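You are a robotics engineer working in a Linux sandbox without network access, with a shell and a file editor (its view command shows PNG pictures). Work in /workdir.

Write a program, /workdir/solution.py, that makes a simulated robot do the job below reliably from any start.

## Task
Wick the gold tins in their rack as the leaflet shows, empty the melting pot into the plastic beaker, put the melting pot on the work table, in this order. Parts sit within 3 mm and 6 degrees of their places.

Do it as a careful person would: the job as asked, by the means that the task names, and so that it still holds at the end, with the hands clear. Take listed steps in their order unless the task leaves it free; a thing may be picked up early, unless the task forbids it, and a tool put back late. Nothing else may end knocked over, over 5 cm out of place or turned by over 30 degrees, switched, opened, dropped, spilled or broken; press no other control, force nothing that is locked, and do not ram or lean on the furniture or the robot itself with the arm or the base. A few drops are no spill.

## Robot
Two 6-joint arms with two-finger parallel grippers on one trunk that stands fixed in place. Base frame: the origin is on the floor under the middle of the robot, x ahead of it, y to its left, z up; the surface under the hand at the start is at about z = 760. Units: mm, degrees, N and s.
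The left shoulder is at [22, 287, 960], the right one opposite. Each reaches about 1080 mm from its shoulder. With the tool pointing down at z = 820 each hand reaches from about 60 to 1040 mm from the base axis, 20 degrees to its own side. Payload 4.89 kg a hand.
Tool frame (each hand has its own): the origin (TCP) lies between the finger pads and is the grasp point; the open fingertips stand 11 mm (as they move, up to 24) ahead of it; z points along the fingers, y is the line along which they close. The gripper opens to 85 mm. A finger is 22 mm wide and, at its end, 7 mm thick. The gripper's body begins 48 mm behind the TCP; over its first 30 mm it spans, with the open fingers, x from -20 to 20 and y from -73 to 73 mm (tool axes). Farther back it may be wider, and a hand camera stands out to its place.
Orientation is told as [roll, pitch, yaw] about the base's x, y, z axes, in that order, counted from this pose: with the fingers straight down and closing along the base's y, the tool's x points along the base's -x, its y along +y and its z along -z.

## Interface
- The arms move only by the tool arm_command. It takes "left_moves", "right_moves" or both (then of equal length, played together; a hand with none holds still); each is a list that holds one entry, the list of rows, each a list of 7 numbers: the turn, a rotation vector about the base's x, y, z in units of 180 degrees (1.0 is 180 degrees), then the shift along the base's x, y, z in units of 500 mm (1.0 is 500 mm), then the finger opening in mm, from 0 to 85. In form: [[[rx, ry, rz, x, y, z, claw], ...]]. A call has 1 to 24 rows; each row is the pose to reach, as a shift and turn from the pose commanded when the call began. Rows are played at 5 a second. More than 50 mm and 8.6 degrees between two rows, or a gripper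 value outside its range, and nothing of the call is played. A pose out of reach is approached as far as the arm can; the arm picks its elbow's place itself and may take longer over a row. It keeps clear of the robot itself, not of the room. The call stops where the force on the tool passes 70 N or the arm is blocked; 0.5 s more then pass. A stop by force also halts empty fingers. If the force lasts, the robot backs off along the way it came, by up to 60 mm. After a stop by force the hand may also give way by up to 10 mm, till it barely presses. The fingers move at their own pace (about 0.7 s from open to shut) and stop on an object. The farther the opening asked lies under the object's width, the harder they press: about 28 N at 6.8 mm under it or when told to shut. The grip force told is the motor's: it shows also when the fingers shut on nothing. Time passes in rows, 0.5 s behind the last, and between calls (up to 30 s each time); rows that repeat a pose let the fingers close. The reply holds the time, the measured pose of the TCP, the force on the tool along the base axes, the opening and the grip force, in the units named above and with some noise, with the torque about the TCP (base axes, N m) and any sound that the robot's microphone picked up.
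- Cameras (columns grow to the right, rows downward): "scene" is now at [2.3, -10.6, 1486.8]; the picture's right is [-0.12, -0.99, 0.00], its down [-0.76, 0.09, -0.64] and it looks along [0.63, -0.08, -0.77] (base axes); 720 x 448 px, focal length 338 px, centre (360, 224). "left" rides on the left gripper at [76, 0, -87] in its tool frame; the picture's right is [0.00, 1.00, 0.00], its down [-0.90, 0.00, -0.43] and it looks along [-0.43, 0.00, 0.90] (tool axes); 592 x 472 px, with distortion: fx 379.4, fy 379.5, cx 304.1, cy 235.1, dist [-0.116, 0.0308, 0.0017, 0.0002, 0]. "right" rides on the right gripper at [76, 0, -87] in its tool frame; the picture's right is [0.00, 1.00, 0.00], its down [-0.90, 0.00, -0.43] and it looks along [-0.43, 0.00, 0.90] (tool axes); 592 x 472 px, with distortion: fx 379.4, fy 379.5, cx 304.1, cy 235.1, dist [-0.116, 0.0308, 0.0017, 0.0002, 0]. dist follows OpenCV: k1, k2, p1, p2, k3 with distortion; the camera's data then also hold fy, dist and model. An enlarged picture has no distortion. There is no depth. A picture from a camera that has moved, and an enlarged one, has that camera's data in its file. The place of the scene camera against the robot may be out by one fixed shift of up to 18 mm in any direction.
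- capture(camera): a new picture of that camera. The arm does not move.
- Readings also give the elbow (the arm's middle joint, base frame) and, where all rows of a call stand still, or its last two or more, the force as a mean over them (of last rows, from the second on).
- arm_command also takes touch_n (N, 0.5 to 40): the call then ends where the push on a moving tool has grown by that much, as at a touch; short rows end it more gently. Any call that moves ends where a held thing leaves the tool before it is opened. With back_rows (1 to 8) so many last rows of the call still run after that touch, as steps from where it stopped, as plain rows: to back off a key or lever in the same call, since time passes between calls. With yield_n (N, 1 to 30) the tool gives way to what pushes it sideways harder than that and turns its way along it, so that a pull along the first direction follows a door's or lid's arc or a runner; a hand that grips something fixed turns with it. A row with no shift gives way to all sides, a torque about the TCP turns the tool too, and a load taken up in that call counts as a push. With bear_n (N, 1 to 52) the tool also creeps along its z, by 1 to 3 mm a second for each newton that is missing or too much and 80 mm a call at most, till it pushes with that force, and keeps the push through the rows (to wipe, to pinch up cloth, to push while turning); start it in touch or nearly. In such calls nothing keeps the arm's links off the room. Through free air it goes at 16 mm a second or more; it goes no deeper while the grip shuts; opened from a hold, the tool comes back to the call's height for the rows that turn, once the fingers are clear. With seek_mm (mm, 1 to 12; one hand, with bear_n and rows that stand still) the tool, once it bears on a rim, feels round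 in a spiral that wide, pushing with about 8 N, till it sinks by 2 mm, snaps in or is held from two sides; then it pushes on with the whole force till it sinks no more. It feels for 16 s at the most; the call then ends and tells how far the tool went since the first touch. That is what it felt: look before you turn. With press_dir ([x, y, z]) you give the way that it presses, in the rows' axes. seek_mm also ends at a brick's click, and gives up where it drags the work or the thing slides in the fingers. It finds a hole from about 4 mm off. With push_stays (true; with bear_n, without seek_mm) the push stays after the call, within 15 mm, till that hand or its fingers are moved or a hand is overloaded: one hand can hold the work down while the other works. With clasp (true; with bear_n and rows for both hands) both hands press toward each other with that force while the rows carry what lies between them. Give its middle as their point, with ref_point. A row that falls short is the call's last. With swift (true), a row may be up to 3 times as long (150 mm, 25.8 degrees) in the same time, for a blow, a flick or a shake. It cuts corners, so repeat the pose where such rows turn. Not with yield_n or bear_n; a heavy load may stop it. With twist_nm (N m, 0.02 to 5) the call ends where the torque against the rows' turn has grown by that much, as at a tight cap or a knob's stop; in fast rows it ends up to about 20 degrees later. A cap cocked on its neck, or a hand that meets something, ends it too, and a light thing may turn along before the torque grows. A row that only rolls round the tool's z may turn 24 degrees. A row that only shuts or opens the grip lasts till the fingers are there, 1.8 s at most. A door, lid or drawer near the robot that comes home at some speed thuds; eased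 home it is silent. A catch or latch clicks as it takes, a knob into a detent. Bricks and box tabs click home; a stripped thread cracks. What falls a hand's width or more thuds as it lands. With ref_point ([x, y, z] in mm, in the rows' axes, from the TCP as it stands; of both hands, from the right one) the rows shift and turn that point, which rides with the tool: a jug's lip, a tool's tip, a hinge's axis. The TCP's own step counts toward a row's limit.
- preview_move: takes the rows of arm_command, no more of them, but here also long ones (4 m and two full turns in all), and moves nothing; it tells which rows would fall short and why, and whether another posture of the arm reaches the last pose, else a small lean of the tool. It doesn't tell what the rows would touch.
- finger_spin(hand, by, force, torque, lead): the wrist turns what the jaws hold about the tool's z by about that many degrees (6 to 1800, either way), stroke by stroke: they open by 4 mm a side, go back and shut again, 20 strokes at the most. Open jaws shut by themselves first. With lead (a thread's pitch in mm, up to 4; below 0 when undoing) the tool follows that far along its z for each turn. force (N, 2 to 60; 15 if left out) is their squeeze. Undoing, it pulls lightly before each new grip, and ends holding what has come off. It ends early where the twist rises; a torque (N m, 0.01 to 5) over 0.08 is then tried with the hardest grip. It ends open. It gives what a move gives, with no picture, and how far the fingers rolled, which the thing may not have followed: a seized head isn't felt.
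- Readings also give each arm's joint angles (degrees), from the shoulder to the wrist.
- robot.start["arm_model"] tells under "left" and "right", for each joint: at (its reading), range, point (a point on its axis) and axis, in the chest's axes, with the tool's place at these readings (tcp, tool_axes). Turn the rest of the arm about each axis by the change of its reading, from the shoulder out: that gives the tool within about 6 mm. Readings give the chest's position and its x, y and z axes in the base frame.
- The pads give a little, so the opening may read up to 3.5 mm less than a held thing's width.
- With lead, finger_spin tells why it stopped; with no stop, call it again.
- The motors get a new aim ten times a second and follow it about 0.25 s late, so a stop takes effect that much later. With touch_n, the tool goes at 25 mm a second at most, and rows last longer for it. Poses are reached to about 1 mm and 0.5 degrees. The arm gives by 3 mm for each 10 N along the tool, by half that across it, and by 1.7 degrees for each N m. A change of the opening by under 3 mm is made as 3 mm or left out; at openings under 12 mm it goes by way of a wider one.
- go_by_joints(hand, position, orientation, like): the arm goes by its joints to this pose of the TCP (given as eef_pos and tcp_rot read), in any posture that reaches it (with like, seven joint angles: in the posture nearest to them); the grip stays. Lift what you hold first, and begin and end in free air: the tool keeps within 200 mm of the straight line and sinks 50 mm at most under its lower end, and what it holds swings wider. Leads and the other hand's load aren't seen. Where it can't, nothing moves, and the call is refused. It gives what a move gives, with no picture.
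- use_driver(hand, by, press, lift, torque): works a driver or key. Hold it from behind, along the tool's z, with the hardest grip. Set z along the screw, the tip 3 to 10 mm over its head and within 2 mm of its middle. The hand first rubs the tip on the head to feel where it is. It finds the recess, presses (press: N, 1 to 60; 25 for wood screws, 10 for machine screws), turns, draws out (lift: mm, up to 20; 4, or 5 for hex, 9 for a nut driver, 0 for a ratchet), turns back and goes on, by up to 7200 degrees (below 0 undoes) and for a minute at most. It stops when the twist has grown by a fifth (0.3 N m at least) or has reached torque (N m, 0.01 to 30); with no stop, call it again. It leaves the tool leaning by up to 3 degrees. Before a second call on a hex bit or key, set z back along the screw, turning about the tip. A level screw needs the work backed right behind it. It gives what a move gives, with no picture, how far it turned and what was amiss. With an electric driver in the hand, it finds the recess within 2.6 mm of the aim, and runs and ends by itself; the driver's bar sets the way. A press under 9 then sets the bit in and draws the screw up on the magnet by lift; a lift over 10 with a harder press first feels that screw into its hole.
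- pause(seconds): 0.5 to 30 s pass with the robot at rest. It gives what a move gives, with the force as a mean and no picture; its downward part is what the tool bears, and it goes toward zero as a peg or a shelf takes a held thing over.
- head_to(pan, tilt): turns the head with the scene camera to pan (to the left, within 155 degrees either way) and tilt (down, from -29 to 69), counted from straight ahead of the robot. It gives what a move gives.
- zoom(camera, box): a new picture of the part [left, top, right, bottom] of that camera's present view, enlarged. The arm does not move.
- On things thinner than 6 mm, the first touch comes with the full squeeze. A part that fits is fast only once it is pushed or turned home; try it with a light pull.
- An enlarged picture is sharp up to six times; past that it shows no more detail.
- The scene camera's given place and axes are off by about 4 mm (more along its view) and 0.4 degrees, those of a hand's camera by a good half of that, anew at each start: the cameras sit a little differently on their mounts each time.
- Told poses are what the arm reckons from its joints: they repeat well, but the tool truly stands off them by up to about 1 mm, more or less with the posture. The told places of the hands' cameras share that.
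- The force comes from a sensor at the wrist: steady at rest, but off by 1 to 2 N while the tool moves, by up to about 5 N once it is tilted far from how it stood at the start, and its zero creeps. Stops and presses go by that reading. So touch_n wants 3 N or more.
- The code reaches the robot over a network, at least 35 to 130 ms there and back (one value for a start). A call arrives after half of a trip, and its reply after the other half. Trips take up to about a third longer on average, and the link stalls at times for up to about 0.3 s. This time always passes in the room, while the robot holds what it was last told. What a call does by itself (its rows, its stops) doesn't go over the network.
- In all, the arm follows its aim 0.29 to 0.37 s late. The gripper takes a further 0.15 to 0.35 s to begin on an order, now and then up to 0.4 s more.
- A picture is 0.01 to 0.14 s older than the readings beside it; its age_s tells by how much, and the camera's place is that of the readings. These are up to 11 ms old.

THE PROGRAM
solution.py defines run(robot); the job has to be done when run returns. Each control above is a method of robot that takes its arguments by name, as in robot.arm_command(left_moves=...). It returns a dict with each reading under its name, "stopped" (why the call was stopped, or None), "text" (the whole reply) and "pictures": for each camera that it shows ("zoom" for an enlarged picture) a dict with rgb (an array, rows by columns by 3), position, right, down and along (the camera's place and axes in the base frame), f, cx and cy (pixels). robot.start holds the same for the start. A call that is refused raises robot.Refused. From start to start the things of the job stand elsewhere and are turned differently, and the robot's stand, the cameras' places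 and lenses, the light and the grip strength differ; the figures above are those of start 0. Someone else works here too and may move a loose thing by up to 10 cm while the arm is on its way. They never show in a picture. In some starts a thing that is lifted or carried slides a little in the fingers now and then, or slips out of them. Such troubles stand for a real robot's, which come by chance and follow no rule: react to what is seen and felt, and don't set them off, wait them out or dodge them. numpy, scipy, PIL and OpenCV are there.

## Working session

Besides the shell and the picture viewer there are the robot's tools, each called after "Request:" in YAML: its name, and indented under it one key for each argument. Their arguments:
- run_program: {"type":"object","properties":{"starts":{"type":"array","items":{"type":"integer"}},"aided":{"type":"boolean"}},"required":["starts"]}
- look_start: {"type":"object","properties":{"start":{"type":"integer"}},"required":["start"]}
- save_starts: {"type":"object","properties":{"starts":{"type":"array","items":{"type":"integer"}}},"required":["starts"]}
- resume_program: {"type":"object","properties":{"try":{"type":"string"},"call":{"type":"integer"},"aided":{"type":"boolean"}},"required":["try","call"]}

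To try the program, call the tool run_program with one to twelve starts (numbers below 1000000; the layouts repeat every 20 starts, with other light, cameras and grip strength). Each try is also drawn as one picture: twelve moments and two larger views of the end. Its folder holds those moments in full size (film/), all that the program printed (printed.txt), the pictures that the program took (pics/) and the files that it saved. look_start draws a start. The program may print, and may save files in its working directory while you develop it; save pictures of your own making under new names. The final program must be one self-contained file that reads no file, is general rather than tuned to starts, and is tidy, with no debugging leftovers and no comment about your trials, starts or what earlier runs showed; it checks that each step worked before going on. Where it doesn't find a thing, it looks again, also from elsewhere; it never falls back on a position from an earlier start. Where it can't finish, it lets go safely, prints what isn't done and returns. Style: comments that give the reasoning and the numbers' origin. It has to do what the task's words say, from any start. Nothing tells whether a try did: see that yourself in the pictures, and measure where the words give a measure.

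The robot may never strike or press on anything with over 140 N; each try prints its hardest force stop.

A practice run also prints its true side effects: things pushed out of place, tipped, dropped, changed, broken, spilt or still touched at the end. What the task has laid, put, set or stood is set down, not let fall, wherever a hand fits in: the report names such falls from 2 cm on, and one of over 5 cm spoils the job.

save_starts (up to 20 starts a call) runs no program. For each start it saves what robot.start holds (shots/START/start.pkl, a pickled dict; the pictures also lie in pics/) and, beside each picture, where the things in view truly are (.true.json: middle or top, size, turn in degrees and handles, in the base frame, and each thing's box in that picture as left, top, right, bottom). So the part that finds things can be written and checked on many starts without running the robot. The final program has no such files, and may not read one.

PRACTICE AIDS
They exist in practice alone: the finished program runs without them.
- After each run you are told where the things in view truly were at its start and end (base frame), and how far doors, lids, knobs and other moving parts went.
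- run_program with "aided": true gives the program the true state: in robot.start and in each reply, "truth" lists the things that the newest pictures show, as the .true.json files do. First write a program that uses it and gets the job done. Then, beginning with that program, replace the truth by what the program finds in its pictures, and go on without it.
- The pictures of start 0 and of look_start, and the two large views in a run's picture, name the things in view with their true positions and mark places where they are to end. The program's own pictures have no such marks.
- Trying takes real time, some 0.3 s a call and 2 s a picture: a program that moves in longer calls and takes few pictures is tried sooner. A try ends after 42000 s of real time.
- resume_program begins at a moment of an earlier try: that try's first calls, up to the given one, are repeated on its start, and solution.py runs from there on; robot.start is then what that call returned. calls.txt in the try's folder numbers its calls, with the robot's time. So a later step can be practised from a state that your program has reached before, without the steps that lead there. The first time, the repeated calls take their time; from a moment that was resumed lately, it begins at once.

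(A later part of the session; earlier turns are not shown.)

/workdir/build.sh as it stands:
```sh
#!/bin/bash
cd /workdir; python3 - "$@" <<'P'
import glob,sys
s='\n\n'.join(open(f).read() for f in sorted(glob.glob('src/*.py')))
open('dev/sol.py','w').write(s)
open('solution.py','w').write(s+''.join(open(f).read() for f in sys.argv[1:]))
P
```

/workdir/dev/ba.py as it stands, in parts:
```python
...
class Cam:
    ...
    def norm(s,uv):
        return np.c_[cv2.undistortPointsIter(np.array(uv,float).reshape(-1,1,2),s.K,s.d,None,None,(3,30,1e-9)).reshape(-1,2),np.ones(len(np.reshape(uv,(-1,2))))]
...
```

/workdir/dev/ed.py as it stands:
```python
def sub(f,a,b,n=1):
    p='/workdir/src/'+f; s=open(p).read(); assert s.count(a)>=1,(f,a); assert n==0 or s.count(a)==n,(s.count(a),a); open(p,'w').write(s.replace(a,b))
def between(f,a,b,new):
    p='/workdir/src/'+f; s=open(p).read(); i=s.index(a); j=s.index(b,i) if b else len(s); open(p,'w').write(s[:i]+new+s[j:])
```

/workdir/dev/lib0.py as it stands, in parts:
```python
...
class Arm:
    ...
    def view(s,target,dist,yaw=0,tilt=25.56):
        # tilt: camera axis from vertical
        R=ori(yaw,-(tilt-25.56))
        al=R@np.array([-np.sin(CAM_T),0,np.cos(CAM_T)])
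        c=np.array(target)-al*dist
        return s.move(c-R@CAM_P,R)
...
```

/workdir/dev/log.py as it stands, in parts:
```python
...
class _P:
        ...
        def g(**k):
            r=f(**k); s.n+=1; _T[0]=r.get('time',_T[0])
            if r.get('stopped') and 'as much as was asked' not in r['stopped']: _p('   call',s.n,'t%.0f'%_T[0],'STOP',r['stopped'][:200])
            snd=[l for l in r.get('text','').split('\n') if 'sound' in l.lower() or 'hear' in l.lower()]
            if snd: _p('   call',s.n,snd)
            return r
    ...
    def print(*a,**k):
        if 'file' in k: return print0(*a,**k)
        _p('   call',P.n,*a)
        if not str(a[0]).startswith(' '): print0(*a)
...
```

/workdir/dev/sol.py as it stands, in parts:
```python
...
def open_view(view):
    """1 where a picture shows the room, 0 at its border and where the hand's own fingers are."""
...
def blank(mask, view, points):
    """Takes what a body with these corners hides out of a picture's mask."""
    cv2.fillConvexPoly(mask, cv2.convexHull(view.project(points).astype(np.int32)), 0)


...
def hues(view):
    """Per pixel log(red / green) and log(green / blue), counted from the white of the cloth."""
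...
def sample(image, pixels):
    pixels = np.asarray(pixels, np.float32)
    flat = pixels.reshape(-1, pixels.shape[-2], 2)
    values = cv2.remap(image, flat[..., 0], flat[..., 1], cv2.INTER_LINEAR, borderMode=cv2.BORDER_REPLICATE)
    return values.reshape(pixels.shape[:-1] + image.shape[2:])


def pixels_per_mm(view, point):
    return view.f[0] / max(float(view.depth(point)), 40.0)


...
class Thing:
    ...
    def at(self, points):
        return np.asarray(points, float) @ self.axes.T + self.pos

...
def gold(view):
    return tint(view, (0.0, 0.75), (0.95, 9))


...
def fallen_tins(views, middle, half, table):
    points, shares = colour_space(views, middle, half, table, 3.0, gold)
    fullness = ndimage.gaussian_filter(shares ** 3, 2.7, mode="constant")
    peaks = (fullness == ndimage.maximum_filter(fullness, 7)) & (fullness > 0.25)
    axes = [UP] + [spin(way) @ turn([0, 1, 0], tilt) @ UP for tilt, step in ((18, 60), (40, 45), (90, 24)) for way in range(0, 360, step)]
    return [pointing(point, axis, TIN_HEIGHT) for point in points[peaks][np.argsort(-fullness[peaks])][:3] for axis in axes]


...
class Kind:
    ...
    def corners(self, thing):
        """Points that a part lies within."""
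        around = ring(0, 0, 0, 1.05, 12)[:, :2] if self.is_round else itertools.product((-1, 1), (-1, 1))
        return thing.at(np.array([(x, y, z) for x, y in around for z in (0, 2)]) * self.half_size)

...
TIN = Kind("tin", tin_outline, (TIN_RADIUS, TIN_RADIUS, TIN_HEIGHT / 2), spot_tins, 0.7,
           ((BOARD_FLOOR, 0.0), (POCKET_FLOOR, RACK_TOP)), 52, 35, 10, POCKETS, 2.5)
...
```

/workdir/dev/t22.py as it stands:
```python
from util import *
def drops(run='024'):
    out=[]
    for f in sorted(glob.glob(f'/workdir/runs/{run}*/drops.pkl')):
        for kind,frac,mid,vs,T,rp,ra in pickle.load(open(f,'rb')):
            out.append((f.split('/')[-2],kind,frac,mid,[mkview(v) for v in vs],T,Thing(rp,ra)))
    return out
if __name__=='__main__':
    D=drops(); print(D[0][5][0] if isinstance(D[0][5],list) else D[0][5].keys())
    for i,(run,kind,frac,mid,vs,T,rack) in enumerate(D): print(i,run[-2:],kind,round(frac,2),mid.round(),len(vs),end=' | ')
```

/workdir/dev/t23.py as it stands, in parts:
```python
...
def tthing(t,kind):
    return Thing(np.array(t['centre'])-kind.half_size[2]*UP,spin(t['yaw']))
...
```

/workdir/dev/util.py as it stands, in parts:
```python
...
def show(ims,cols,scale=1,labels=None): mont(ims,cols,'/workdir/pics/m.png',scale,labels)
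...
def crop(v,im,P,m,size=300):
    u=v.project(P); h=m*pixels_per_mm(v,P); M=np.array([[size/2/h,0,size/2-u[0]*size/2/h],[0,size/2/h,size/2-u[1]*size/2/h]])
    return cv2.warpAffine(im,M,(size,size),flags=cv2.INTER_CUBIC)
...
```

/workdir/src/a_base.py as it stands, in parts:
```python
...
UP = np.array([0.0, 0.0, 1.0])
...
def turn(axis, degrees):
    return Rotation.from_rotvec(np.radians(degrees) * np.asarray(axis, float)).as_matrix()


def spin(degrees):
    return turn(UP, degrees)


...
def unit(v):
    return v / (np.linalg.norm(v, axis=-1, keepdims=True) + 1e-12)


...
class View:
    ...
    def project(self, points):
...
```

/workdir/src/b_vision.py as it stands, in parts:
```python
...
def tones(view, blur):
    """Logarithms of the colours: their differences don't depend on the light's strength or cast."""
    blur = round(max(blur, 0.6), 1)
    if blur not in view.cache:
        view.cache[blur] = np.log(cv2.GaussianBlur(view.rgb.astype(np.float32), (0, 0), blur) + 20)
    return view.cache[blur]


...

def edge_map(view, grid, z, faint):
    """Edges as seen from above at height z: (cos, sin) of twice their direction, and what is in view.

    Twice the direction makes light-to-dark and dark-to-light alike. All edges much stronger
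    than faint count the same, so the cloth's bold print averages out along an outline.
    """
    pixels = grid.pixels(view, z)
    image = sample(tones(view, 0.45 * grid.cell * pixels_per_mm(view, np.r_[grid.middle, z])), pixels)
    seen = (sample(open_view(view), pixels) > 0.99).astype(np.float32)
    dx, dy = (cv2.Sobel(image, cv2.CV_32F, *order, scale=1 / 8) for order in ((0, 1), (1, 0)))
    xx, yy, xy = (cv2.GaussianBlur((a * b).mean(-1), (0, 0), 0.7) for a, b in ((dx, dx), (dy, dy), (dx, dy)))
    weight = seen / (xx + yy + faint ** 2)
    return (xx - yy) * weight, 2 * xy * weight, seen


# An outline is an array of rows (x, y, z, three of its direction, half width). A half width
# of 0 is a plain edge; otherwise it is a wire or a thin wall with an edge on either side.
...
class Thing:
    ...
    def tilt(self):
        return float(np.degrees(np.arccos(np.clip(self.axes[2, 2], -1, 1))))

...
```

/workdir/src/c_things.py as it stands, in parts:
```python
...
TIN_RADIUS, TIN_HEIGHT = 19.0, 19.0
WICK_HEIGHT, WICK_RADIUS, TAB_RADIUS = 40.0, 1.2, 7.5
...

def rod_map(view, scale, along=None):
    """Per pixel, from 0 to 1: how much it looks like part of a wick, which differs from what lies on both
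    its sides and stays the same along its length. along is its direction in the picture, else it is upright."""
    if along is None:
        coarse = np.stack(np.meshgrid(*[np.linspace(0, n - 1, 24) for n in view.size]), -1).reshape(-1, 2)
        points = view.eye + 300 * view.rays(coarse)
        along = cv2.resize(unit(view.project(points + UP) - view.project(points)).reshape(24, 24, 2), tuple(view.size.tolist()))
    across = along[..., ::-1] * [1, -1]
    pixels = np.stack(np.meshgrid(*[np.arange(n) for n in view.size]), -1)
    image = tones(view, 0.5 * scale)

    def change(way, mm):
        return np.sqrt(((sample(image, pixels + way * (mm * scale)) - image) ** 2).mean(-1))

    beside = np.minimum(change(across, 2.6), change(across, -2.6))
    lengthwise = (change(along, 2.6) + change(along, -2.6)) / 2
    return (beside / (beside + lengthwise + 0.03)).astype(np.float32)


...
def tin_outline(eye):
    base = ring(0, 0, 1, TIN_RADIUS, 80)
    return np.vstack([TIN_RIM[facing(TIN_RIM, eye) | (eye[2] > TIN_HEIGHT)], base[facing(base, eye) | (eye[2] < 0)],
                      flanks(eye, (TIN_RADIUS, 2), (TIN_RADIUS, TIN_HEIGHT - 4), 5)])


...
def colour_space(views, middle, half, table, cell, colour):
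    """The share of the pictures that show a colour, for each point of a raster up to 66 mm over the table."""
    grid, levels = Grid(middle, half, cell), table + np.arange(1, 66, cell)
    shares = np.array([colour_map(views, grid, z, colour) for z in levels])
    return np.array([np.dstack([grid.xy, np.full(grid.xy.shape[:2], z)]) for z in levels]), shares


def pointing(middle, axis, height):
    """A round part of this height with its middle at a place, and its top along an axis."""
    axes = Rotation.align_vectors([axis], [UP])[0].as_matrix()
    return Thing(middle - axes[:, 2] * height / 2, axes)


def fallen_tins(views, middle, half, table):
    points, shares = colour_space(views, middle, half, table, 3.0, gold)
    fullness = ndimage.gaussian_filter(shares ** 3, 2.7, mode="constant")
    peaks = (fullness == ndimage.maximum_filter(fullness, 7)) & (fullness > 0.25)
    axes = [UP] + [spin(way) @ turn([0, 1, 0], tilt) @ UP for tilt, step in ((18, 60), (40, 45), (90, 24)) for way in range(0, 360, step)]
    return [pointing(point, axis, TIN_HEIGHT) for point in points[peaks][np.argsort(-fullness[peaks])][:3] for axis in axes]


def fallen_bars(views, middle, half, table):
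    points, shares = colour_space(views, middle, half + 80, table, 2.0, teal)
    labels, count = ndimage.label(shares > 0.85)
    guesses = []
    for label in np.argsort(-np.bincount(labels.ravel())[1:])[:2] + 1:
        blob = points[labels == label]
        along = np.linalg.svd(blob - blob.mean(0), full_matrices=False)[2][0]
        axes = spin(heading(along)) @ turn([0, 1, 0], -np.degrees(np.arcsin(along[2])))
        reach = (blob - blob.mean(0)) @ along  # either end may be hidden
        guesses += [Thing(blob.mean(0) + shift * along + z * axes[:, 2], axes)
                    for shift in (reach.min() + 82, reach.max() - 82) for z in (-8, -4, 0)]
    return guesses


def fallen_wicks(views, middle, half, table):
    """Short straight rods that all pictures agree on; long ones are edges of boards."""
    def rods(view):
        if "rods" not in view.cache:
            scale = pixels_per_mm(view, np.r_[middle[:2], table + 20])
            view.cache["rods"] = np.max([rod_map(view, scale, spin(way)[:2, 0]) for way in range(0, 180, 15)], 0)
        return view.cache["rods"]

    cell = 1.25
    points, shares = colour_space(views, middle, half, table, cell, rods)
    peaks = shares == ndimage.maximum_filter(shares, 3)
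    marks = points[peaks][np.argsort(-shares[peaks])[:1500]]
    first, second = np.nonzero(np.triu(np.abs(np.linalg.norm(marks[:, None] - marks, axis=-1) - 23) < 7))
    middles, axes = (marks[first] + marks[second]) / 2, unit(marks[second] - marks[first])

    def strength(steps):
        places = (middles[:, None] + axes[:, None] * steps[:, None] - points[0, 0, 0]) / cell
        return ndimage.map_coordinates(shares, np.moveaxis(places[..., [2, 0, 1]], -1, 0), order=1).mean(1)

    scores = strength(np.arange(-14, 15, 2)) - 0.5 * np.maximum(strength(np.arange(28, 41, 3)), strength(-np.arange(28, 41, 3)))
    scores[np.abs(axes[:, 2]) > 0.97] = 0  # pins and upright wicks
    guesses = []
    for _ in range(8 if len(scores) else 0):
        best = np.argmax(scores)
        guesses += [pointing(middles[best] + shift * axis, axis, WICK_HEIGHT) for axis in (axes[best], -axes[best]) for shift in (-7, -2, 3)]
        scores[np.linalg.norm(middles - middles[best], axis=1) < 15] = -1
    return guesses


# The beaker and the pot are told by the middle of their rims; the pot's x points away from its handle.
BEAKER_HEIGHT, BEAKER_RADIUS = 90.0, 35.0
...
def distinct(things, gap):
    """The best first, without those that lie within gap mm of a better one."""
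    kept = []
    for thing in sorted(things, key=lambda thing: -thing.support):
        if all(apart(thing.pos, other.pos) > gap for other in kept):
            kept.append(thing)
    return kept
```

View /workdir/pics/m.png

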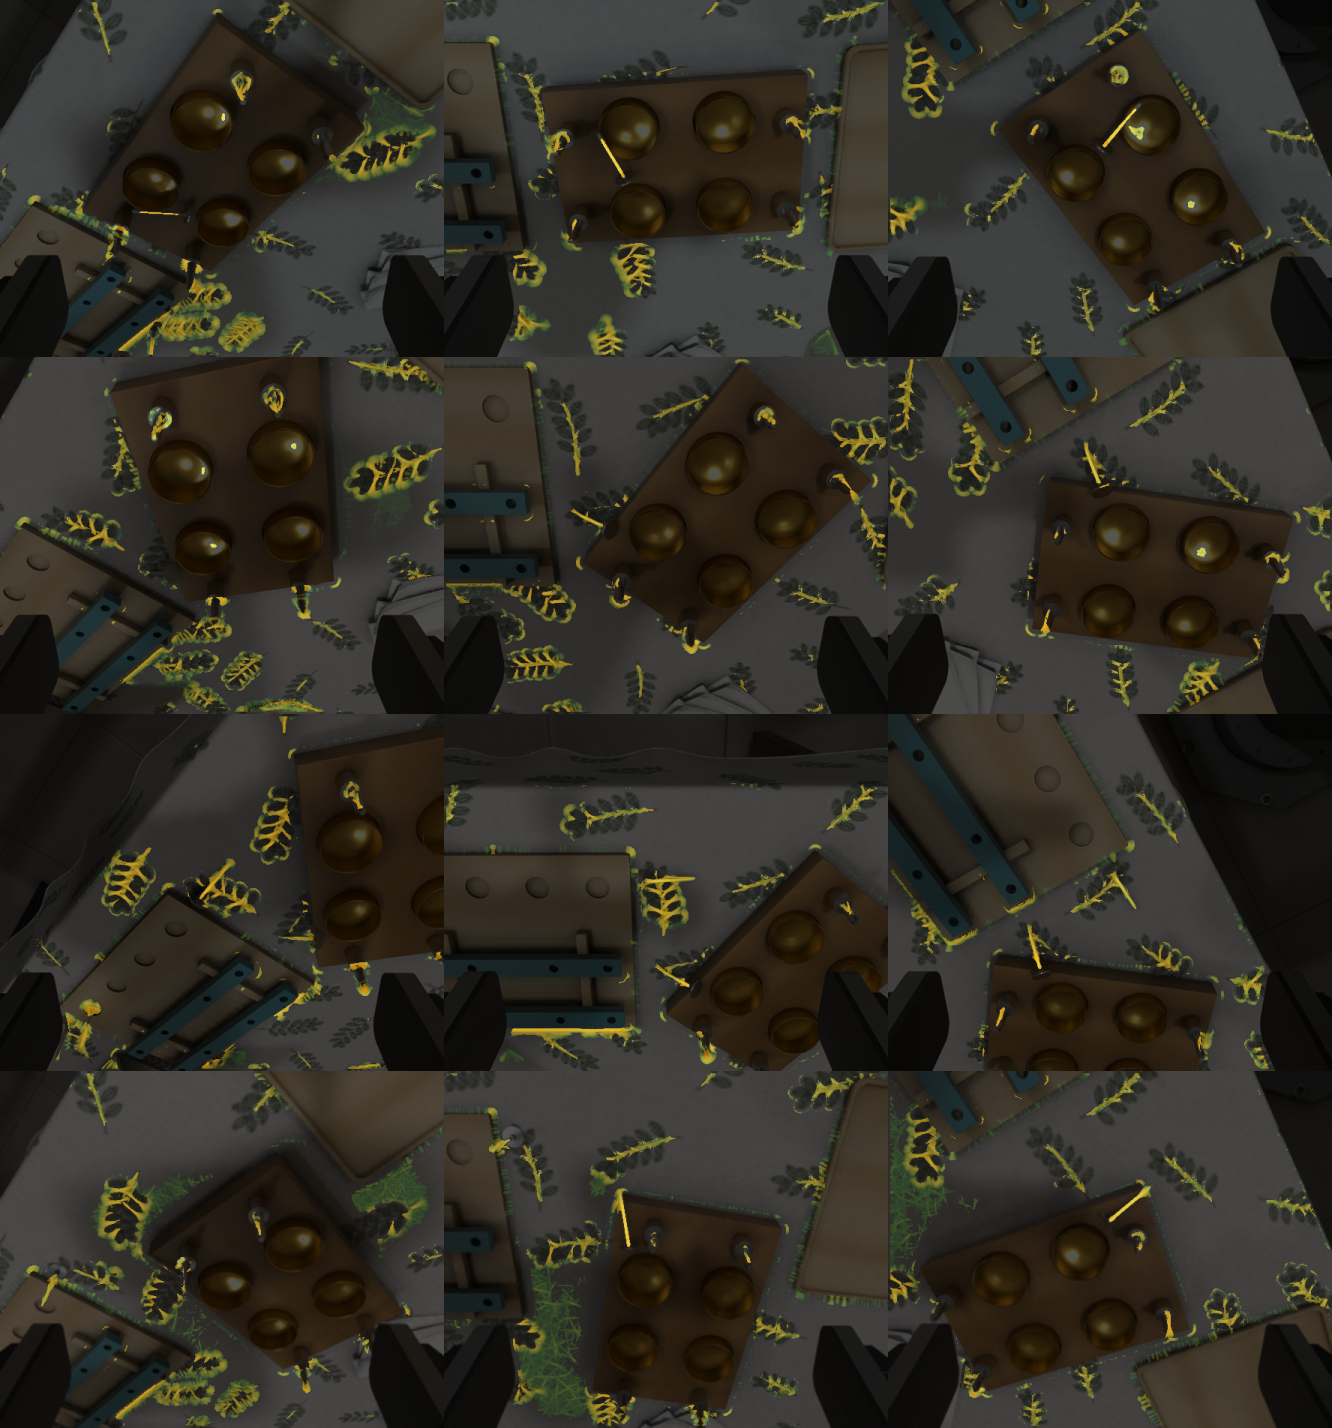

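```bash
cd /workdir/dev && cat > t26.py <<'E'
from t22 import *
import time
def cream_rods(view, scale):
    light = np.log(cv2.GaussianBlur(view.rgb[..., 1].astype(np.float32), (0, 0), 0.8) + 6)
    image = np.dstack([light - np.percentile(light, 80), 4 * hues(view)])
    pixels = np.stack(np.meshgrid(*[np.arange(n, dtype=np.float32) for n in view.size]), -1)
    best = 0
    for way in range(0, 180, 6):
        along, across = (spin(way)[:2, :2].T * scale).astype(np.float32)
        steps = np.array([sample(image, pixels + mm * along) for mm in np.arange(-7.5, 7.6, 2.5, dtype=np.float32)])
        middle, uneven = steps.mean(0), np.linalg.norm(steps.std(0), axis=-1)
        left, right = (middle - sample(middle, pixels + mm * across) for mm in (-2.6, 2.6))
        ridge = np.sqrt(np.maximum((left * right).sum(-1), 0)) * (np.maximum(left, right)[..., 0] > -0.15)
        cream = cv2.inRange(middle, (-0.35, -0.06, 0.14), (1, 0.28, 0.62)) / 255
        best = np.maximum(best, cream * ridge / (ridge + 4 * uneven + 0.05))
    return best.astype(np.float32)
if __name__=='__main__':
    D=drops('024'); ims=[]
    for i in (1,11,12,18):
        r,k,frac,mid,vs,T,rack=D[i]
        for v in vs[1:4]:
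            t=time.time(); m=cream_rods(v,pixels_per_mm(v,mid))*open_view(v)
            ims.append(np.dstack([np.maximum(v.rgb[...,0]//3,m*255),v.rgb[...,1]//3+m*150,v.rgb[...,2]//3]).astype(np.uint8))
    print(time.time()-t)
    show(ims,3,.75)
E
python3 t26.py
```

```text
1.5291612148284912
```

View /workdir/pics/m.png

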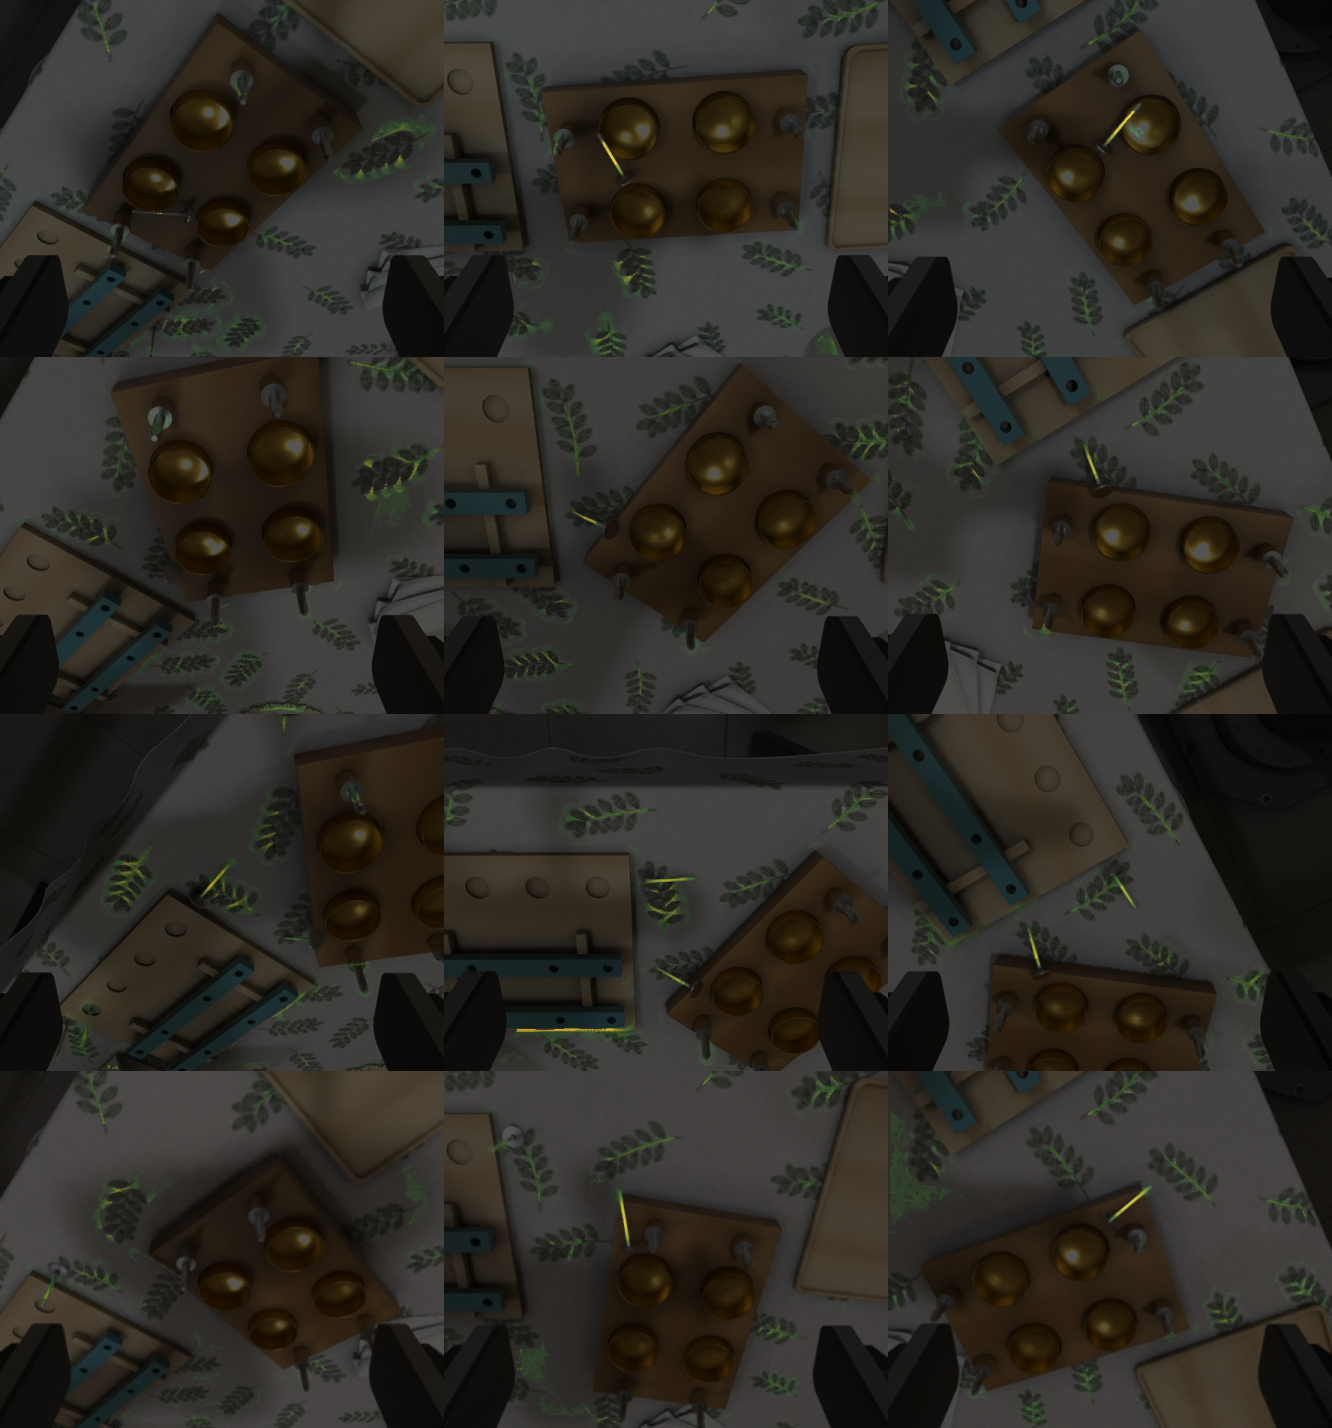

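```bash
cd /workdir/dev && python3 - <<'E'
from ed import *
between('c_things.py','def fallen_wicks','# The beaker and the pot are told','''def cream_rods(view, scale):
    """Per pixel, from 0 to 1: how much it looks like part of a wick that lies in any direction. That is cream,
    even along its length and, unlike the stems in the cloth's print, hardly darker than what is beside it."""
    light = np.log(cv2.GaussianBlur(view.rgb[..., 1].astype(np.float32), (0, 0), 0.8) + 6)
    image = np.dstack([light - np.percentile(light, 80), 4 * hues(view)])
    pixels = np.dstack(np.meshgrid(*[np.arange(n, dtype=np.float32) for n in view.size]))
    best = 0
    for way in range(0, 180, 6):
        along, across = (spin(way)[:2, :2].T * scale).astype(np.float32)
        steps = np.array([sample(image, pixels + mm * along) for mm in np.arange(-7.5, 7.6, 2.5, dtype=np.float32)])
        middle, uneven = steps.mean(0), np.linalg.norm(steps.std(0), axis=-1)
        left, right = (middle - sample(middle, pixels + mm * across) for mm in (-2.6, 2.6))
        ridge = np.sqrt(np.maximum((left * right).sum(-1), 0)) * (np.maximum(left, right)[..., 0] > -0.15)
        cream = cv2.inRange(middle, (-0.5, -0.06, 0.14), (1, 0.28, 0.62)) / 255
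        best = np.maximum(best, cream * ridge / (ridge + 4 * uneven + 0.05))
    return (best * open_view(view)).astype(np.float32)


def fallen_wicks(views, middle, half, table):
    """A rod in one picture gives a plane; the rays to its ends in another picture meet that plane on the wick."""
    maps, rods, found = [], [], []
    for view in views:
        scale = pixels_per_mm(view, np.r_[middle[:2], table + 20])
        maps.append(cream_rods(view, scale))
        labels, count = ndimage.label(maps[-1] > 0.42, np.ones((3, 3)))
        for label in np.argsort(-np.bincount(labels.ravel(), maps[-1].ravel() ** 3)[1:])[:12] + 1:
            pixels = np.argwhere(labels == label)[:, ::-1]
            along = np.linalg.svd(pixels - pixels.mean(0), full_matrices=False)[2][0]
            reach = (pixels - pixels.mean(0)) @ along
            if np.ptp(reach) > 6 * scale:
                rods.append((view, view.rays(pixels.mean(0) + np.outer([reach.min(), reach.max()], along))))
    for (first, rays), (second, other_rays) in itertools.permutations(rods, 2):
        normal = np.cross(*other_rays)
        ends = first.eye + rays * ((second.eye - first.eye) @ normal / (rays @ normal + 1e-12))[:, None]
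        if (np.abs(ends - np.r_[middle[:2], table + 33]) < (half, half, 35)).all() and np.linalg.norm(ends[1] - ends[0]) < 40:
            found.append(pointing(ends.mean(0), unit(ends[1] - ends[0]), 0))
            line = found[-1].at(np.outer(np.arange(-10, 11), UP))
            likes = sorted(sample(rod, view.project(line)[None]).mean() for view, rod in zip(views, maps))
            found[-1].support = likes[-2] + 0.3 * np.mean(likes)
    # The cream part begins 6 mm over the tab, at either end.
    return [pointing(rod.pos + shift * axis, axis, WICK_HEIGHT) for rod in distinct(found, 15)[:5] if rod.support > 0.4
            for axis in (rod.axes[:, 2], -rod.axes[:, 2]) for shift in (-11, -7, -3, 1, 5)]


''')
sub('c_things.py','''def rod_map(view, scale, along=None):
    """Per pixel, from 0 to 1: how much it looks like part of a wick, which differs from what lies on both
    its sides and stays the same along its length. along is its direction in the picture, else it is upright."""
    if along is None:
        coarse = np.stack(np.meshgrid(*[np.linspace(0, n - 1, 24) for n in view.size]), -1).reshape(-1, 2)
        points = view.eye + 300 * view.rays(coarse)
        along = cv2.resize(unit(view.project(points + UP) - view.project(points)).reshape(24, 24, 2), tuple(view.size.tolist()))
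''','''def rod_map(view, scale):
    """Per pixel, from 0 to 1: how much it looks like part of an upright wick, which differs from what lies on both
    its sides and stays the same along its length."""
    coarse = np.stack(np.meshgrid(*[np.linspace(0, n - 1, 24) for n in view.size]), -1).reshape(-1, 2)
    points = view.eye + 300 * view.rays(coarse)
    along = cv2.resize(unit(view.project(points + UP) - view.project(points)).reshape(24, 24, 2), tuple(view.size.tolist()))
''')
sub('c_things.py','''    return [pointing(point, axis, TIN_HEIGHT) for point in points[peaks][np.argsort(-fullness[peaks])][:3] for axis in axes]''',
'''    # What all cameras see as gold reaches higher than the tin does.
    return [pointing(point - drop * UP, axis, TIN_HEIGHT)
            for point in points[peaks][np.argsort(-fullness[peaks])][:3] for drop in (3, 9) for axis in axes]''')
E
cd ..; ./build.sh dev/log.py; cd dev; (python3 t23.py 024 wick > /tmp/w.txt &) ; python3 t23.py 025 tin; sleep 5; cat /tmp/w.txt
```

```text
1 0.2+6.2s [([469.0, -83.0, 785.0], 14)] -> [([465.0, -86.0, 785.0], 23, 0.44)]
2 0.2+6.1s [([469.0, -83.0, 785.0], 14)] -> [([462.0, -86.0, 783.0], 25, 0.35)]
3 0.2+12.1s [([424.0, -16.0, 779.0], 90), ([469.0, -83.0, 785.0], 14)] -> [([469.0, -82.0, 785.0], 13, 0.84), ([423.0, -16.0, 779.0], 90, 0.8), ([423.0, -17.0, 766.0], 90, 0.54)]
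5 0.2+6.1s [([609.0, 145.0, 799.0], 92)] -> [([614.0, 150.0, 788.0], 19, 0.43)]
6 0.2+0.0s [([609.0, 145.0, 799.0], 92)] -> []
8 0.2+6.2s [([428.0, -12.0, 775.0], 21)] -> [([425.0, -14.0, 770.0], 35, 0.57)]
9 0.2+6.1s [([419.0, -32.0, 791.0], 5), ([424.0, -13.0, 775.0], 19)] -> [([420.0, -32.0, 790.0], 5, 0.94)]
10 0.2+6.2s [([401.0, 122.0, 776.0], 8)] -> [([402.0, 122.0, 776.0], 8, 0.95), ([398.0, 120.0, 787.0], 34, 0.42)]
12 0.2+5.9s [([399.0, 126.0, 796.0], 41), ([399.0, 123.0, 776.0], 8)] -> [([399.0, 126.0, 796.0], 42, 0.86), ([400.0, 126.0, 782.0], 3, 0.5)]
14 0.1+5.8s [([446.0, 30.0, 787.0], 19)] -> [([446.0, 30.0, 786.0], 18, 0.94)]
1 7.1+1.0s [([390.0, -67.0, 792.0], 76)] -> [([389.0, -67.0, 793.0], 76, 0.83), ([378.0, -72.0, 795.0], 100, 0.39)]
2 6.7+0.9s [([390.0, -67.0, 792.0], 76)] -> [([389.0, -67.0, 793.0], 75, 0.88)]
11 6.4+0.8s [([471.0, -11.0, 774.0], 131)] -> [([472.0, -10.0, 775.0], 130, 0.81), ([471.0, -22.0, 765.0], 51, 0.4)]
12 6.5+1.7s [([390.0, -17.0, 764.0], 100), ([471.0, -11.0, 774.0], 131)] -> [([390.0, -17.0, 764.0], 100, 0.79), ([472.0, -10.0, 774.0], 129, 0.78), ([470.0, -22.0, 765.0], 56, 0.42)]
14 6.7+1.8s [([390.0, -17.0, 764.0], 100), ([471.0, -11.0, 774.0], 131)] -> [([390.0, -16.0, 765.0], 100, 0.81), ([385.0, -10.0, 781.0], 103, 0.45), ([382.0, 9.0, 788.0], 82, 0.34)]
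18 6.7+0.9s [([488.0, 43.0, 784.0], 101)] -> [([489.0, 43.0, 783.0], 100, 0.71), ([476.0, 41.0, 780.0], 74, 0.46)]
20 6.5+0.9s [([488.0, 43.0, 784.0], 101)] -> [([488.0, 43.0, 783.0], 99, 0.74)]
```

```bash
cd /workdir/dev && cat > t24.py <<'E'
from t23 import *
D=drops('025'); ims=[]
for i in (1,5,8,9):
    r,k,frac,mid,vs,T,rack=D[i]
    odd=[t for t in T if 'tin' in t['name'].split()[-1] and t['tilt']>10]
    c=[t for t in T if k in t['name'].split()[-1]]
    print(i,mid,odd[0]['centre'],[t['centre'] for t in c])
    for v in vs:
        for t in c:
            if t['tilt']<3: blank(open_view(v),v,TIN.corners(tthing(t,TIN)))
    G=fallen_tins(vs,mid,115,760.); print({tuple(g.at(9.5*UP).round().tolist()) for g in G})
    for v in vs[:4]:
        im=v.rgb.copy(); im[cv2.Canny((gold(v)*open_view(v)*255).astype(np.uint8),50,100)>0]=(0,255,0)
        ims.append(crop(v,im,np.array(odd[0]['centre'],float),45,300))
    ims+= [np.zeros((300,300,3),np.uint8)]*(4-len(vs[:4]))
show(ims,4)
E
python3 t24.py
```

```text
1 [474.99 -89.86 770.35] [469.0, -83.0, 785.0] [[491.0, 116.0, 773.0], [515.0, -52.0, 769.0], [432.0, 132.0, 773.0], [469.0, -83.0, 785.0]]
{(460.0, -87.0, 791.0), (460.0, -87.0, 785.0)}
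5 [617.91 137.31 770.43] [609.0, 145.0, 799.0] [[609.0, 145.0, 799.0], [677.0, 64.0, 781.0], [538.0, 313.0, 773.0], [525.0, 251.0, 773.0]]
{(612.0, 149.0, 788.0), (612.0, 149.0, 794.0)}
8 [442.37 -26.41 769.51] [428.0, -12.0, 775.0] [[482.0, 117.0, 773.0], [493.0, -147.0, 781.0], [403.0, 113.0, 773.0], [428.0, -12.0, 775.0]]
{(421.0, -14.0, 773.0), (421.0, -14.0, 767.0)}
9 [418.68 -62.85 769.51] [424.0, -13.0, 775.0] [[483.0, 117.0, 773.0], [493.0, -147.0, 781.0], [419.0, -32.0, 791.0], [424.0, -13.0, 775.0]]
{(416.0, -33.0, 797.0), (416.0, -33.0, 791.0)}
```

View /workdir/pics/m.png

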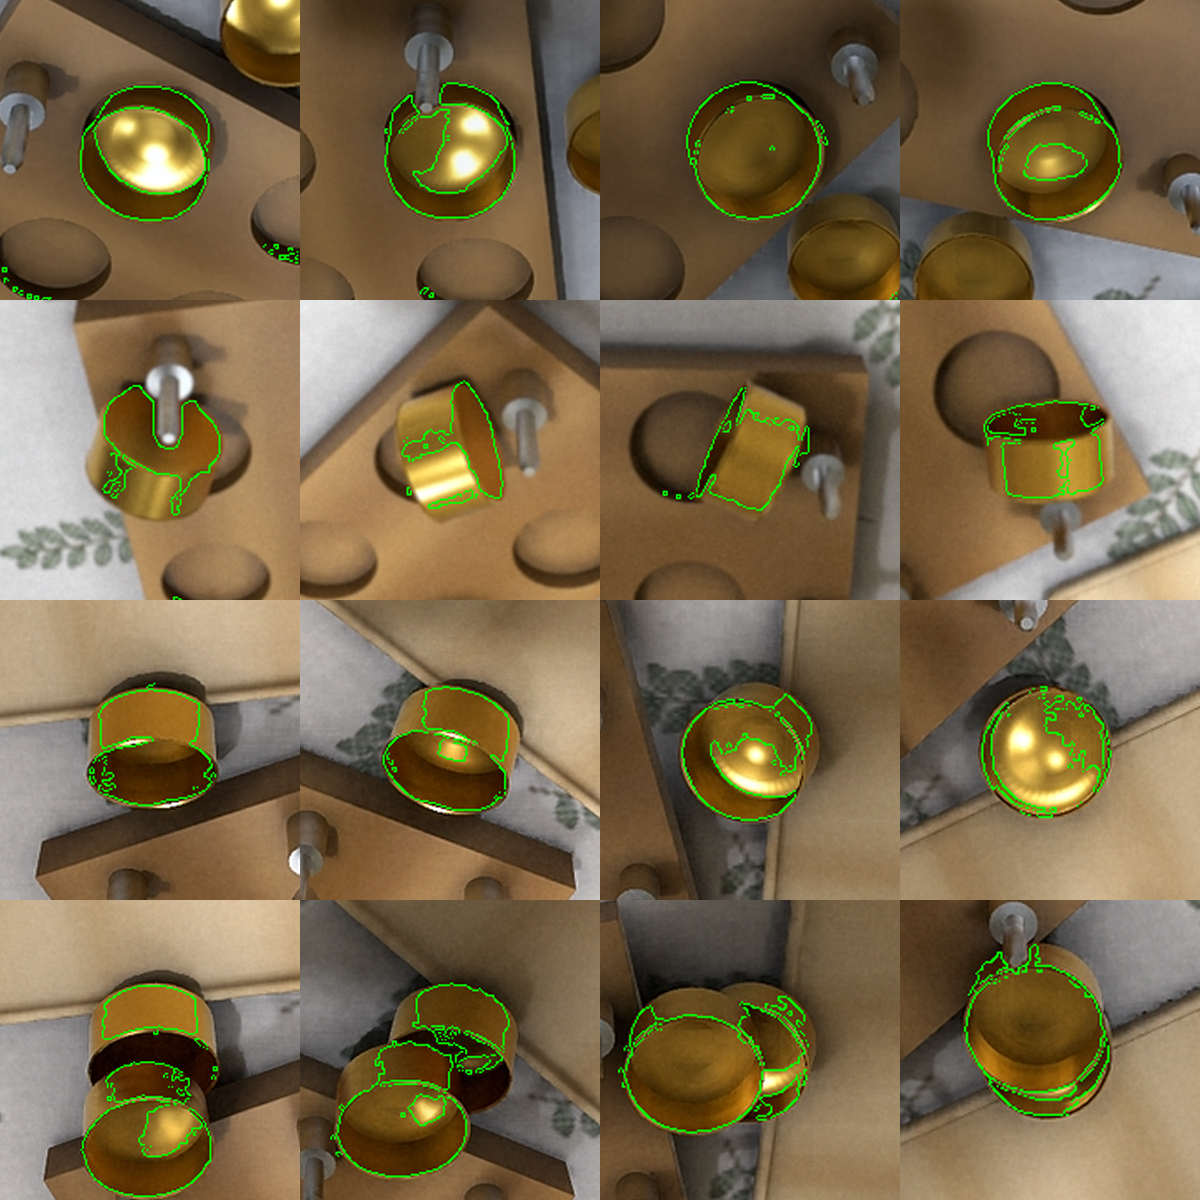

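```bash
cd /workdir/dev && python3 - <<'E'
from ed import *
between('b_vision.py','def edge_map(view, grid, z, faint):','# An outline is an array','''def edge_field(image, seen, faint):
    """A picture's edges as (cos, sin) of twice their direction.

    Twice the direction makes light-to-dark and dark-to-light alike. All edges much stronger
    than faint count the same, so the cloth's bold print averages out along an outline.
    """
    dx, dy = (cv2.Sobel(image, cv2.CV_32F, *order, scale=1 / 8) for order in ((0, 1), (1, 0)))
    xx, yy, xy = (cv2.GaussianBlur((a * b).mean(-1), (0, 0), 0.7) for a, b in ((dx, dx), (dy, dy), (dx, dy)))
    weight = seen / (xx + yy + faint ** 2)
    return (xx - yy) * weight, 2 * xy * weight


def edge_map(view, grid, z, faint):
    """The edges as seen from above at height z, and what is in view."""
    pixels = grid.pixels(view, z)
    image = sample(tones(view, 0.45 * grid.cell * pixels_per_mm(view, np.r_[grid.middle, z])), pixels)
    seen = (sample(open_view(view), pixels) > 0.99).astype(np.float32)
    return *edge_field(image, seen, faint), seen


''')
between('c_things.py','def fallen_tins','def fallen_bars','''def fallen_tins(views, middle, half, table):
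    """Highlights eat into the gold, so the edges are tried up to 14 mm from each gold lump, at every tilt."""
    points, shares = colour_space(views, middle, half, table, 3.0, gold)
    fullness = ndimage.gaussian_filter(shares ** 3, 2.7, mode="constant")
    peaks = (fullness == ndimage.maximum_filter(fullness, 7)) & (fullness > 0.15)
    fields = [np.dstack(edge_field(tones(view, 0.6 * pixels_per_mm(view, middle)), open_view(view), 0.02)) for view in views]
    shifts = np.array(list(itertools.product(np.arange(-12, 13, 2), repeat=3))) - 2 * UP
    axes = [spin(way) @ turn([0, 1, 0], tilt) @ UP for tilt in (0, 10, 20, 32, 45, 60, 75, 90)
            for way in np.linspace(0, 360, int(30 * np.sin(np.radians(tilt))) + 1, endpoint=False)]
    guesses = []
    for lump in points[peaks][np.argsort(-fullness[peaks])][:3]:
        poses = [pointing(lump, axis, TIN_HEIGHT) for axis in axes]
        for tin in poses:
            scores = 0
            for view, field in zip(views, fields):
                rows = tin_outline((view.eye - tin.pos) @ tin.axes)[::3]
                pixels = view.project(tin.at(rows[:, :3]))
                twice = 2 * np.arctan2(*(view.project(tin.at(rows[:, :3] + rows[:, 3:6])) - pixels).T)
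                edges = sample(field, pixels + (view.project(lump + shifts) - view.project(lump))[:, None])
                scores = scores - (edges[..., 0] * np.cos(twice) + edges[..., 1] * np.sin(twice)).mean(1)
            tin.pos, tin.support = tin.pos + shifts[scores.argmax()], scores.max()
        guesses += sorted(poses, key=lambda tin: -tin.support)[:8]
    return guesses


''')
E
cd ..; ./build.sh dev/log.py; cd dev; python3 t23.py 025 tin
```

```text
1 1.4+0.7s [([469.0, -83.0, 785.0], 14)] -> [([468.0, -82.0, 785.0], 13, 0.85)]
2 1.4+0.7s [([469.0, -83.0, 785.0], 14)] -> [([469.0, -83.0, 785.0], 13, 0.84)]
3 2.5+1.3s [([424.0, -16.0, 779.0], 90), ([469.0, -83.0, 785.0], 14)] -> [([469.0, -82.0, 785.0], 13, 0.85), ([423.0, -16.0, 779.0], 90, 0.81), ([425.0, -16.0, 765.0], 4, 0.44)]
5 1.4+0.7s [([609.0, 145.0, 799.0], 92)] -> [([610.0, 145.0, 798.0], 93, 0.62)]
6 1.4+0.7s [([609.0, 145.0, 799.0], 92)] -> [([610.0, 145.0, 800.0], 92, 0.71)]
8 1.4+0.6s [([428.0, -12.0, 775.0], 21)] -> [([429.0, -12.0, 774.0], 21, 0.95)]
9 1.3+0.6s [([419.0, -32.0, 791.0], 5), ([424.0, -13.0, 775.0], 19)] -> [([420.0, -32.0, 790.0], 5, 0.94)]
10 1.3+0.7s [([401.0, 122.0, 776.0], 8)] -> [([402.0, 122.0, 776.0], 8, 0.96)]
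12 1.5+0.8s [([399.0, 126.0, 796.0], 41), ([399.0, 123.0, 776.0], 8)] -> [([399.0, 126.0, 796.0], 42, 0.86), ([399.0, 123.0, 777.0], 8, 0.64)]
14 1.6+0.8s [([446.0, 30.0, 787.0], 19)] -> [([446.0, 30.0, 786.0], 18, 0.93)]
```

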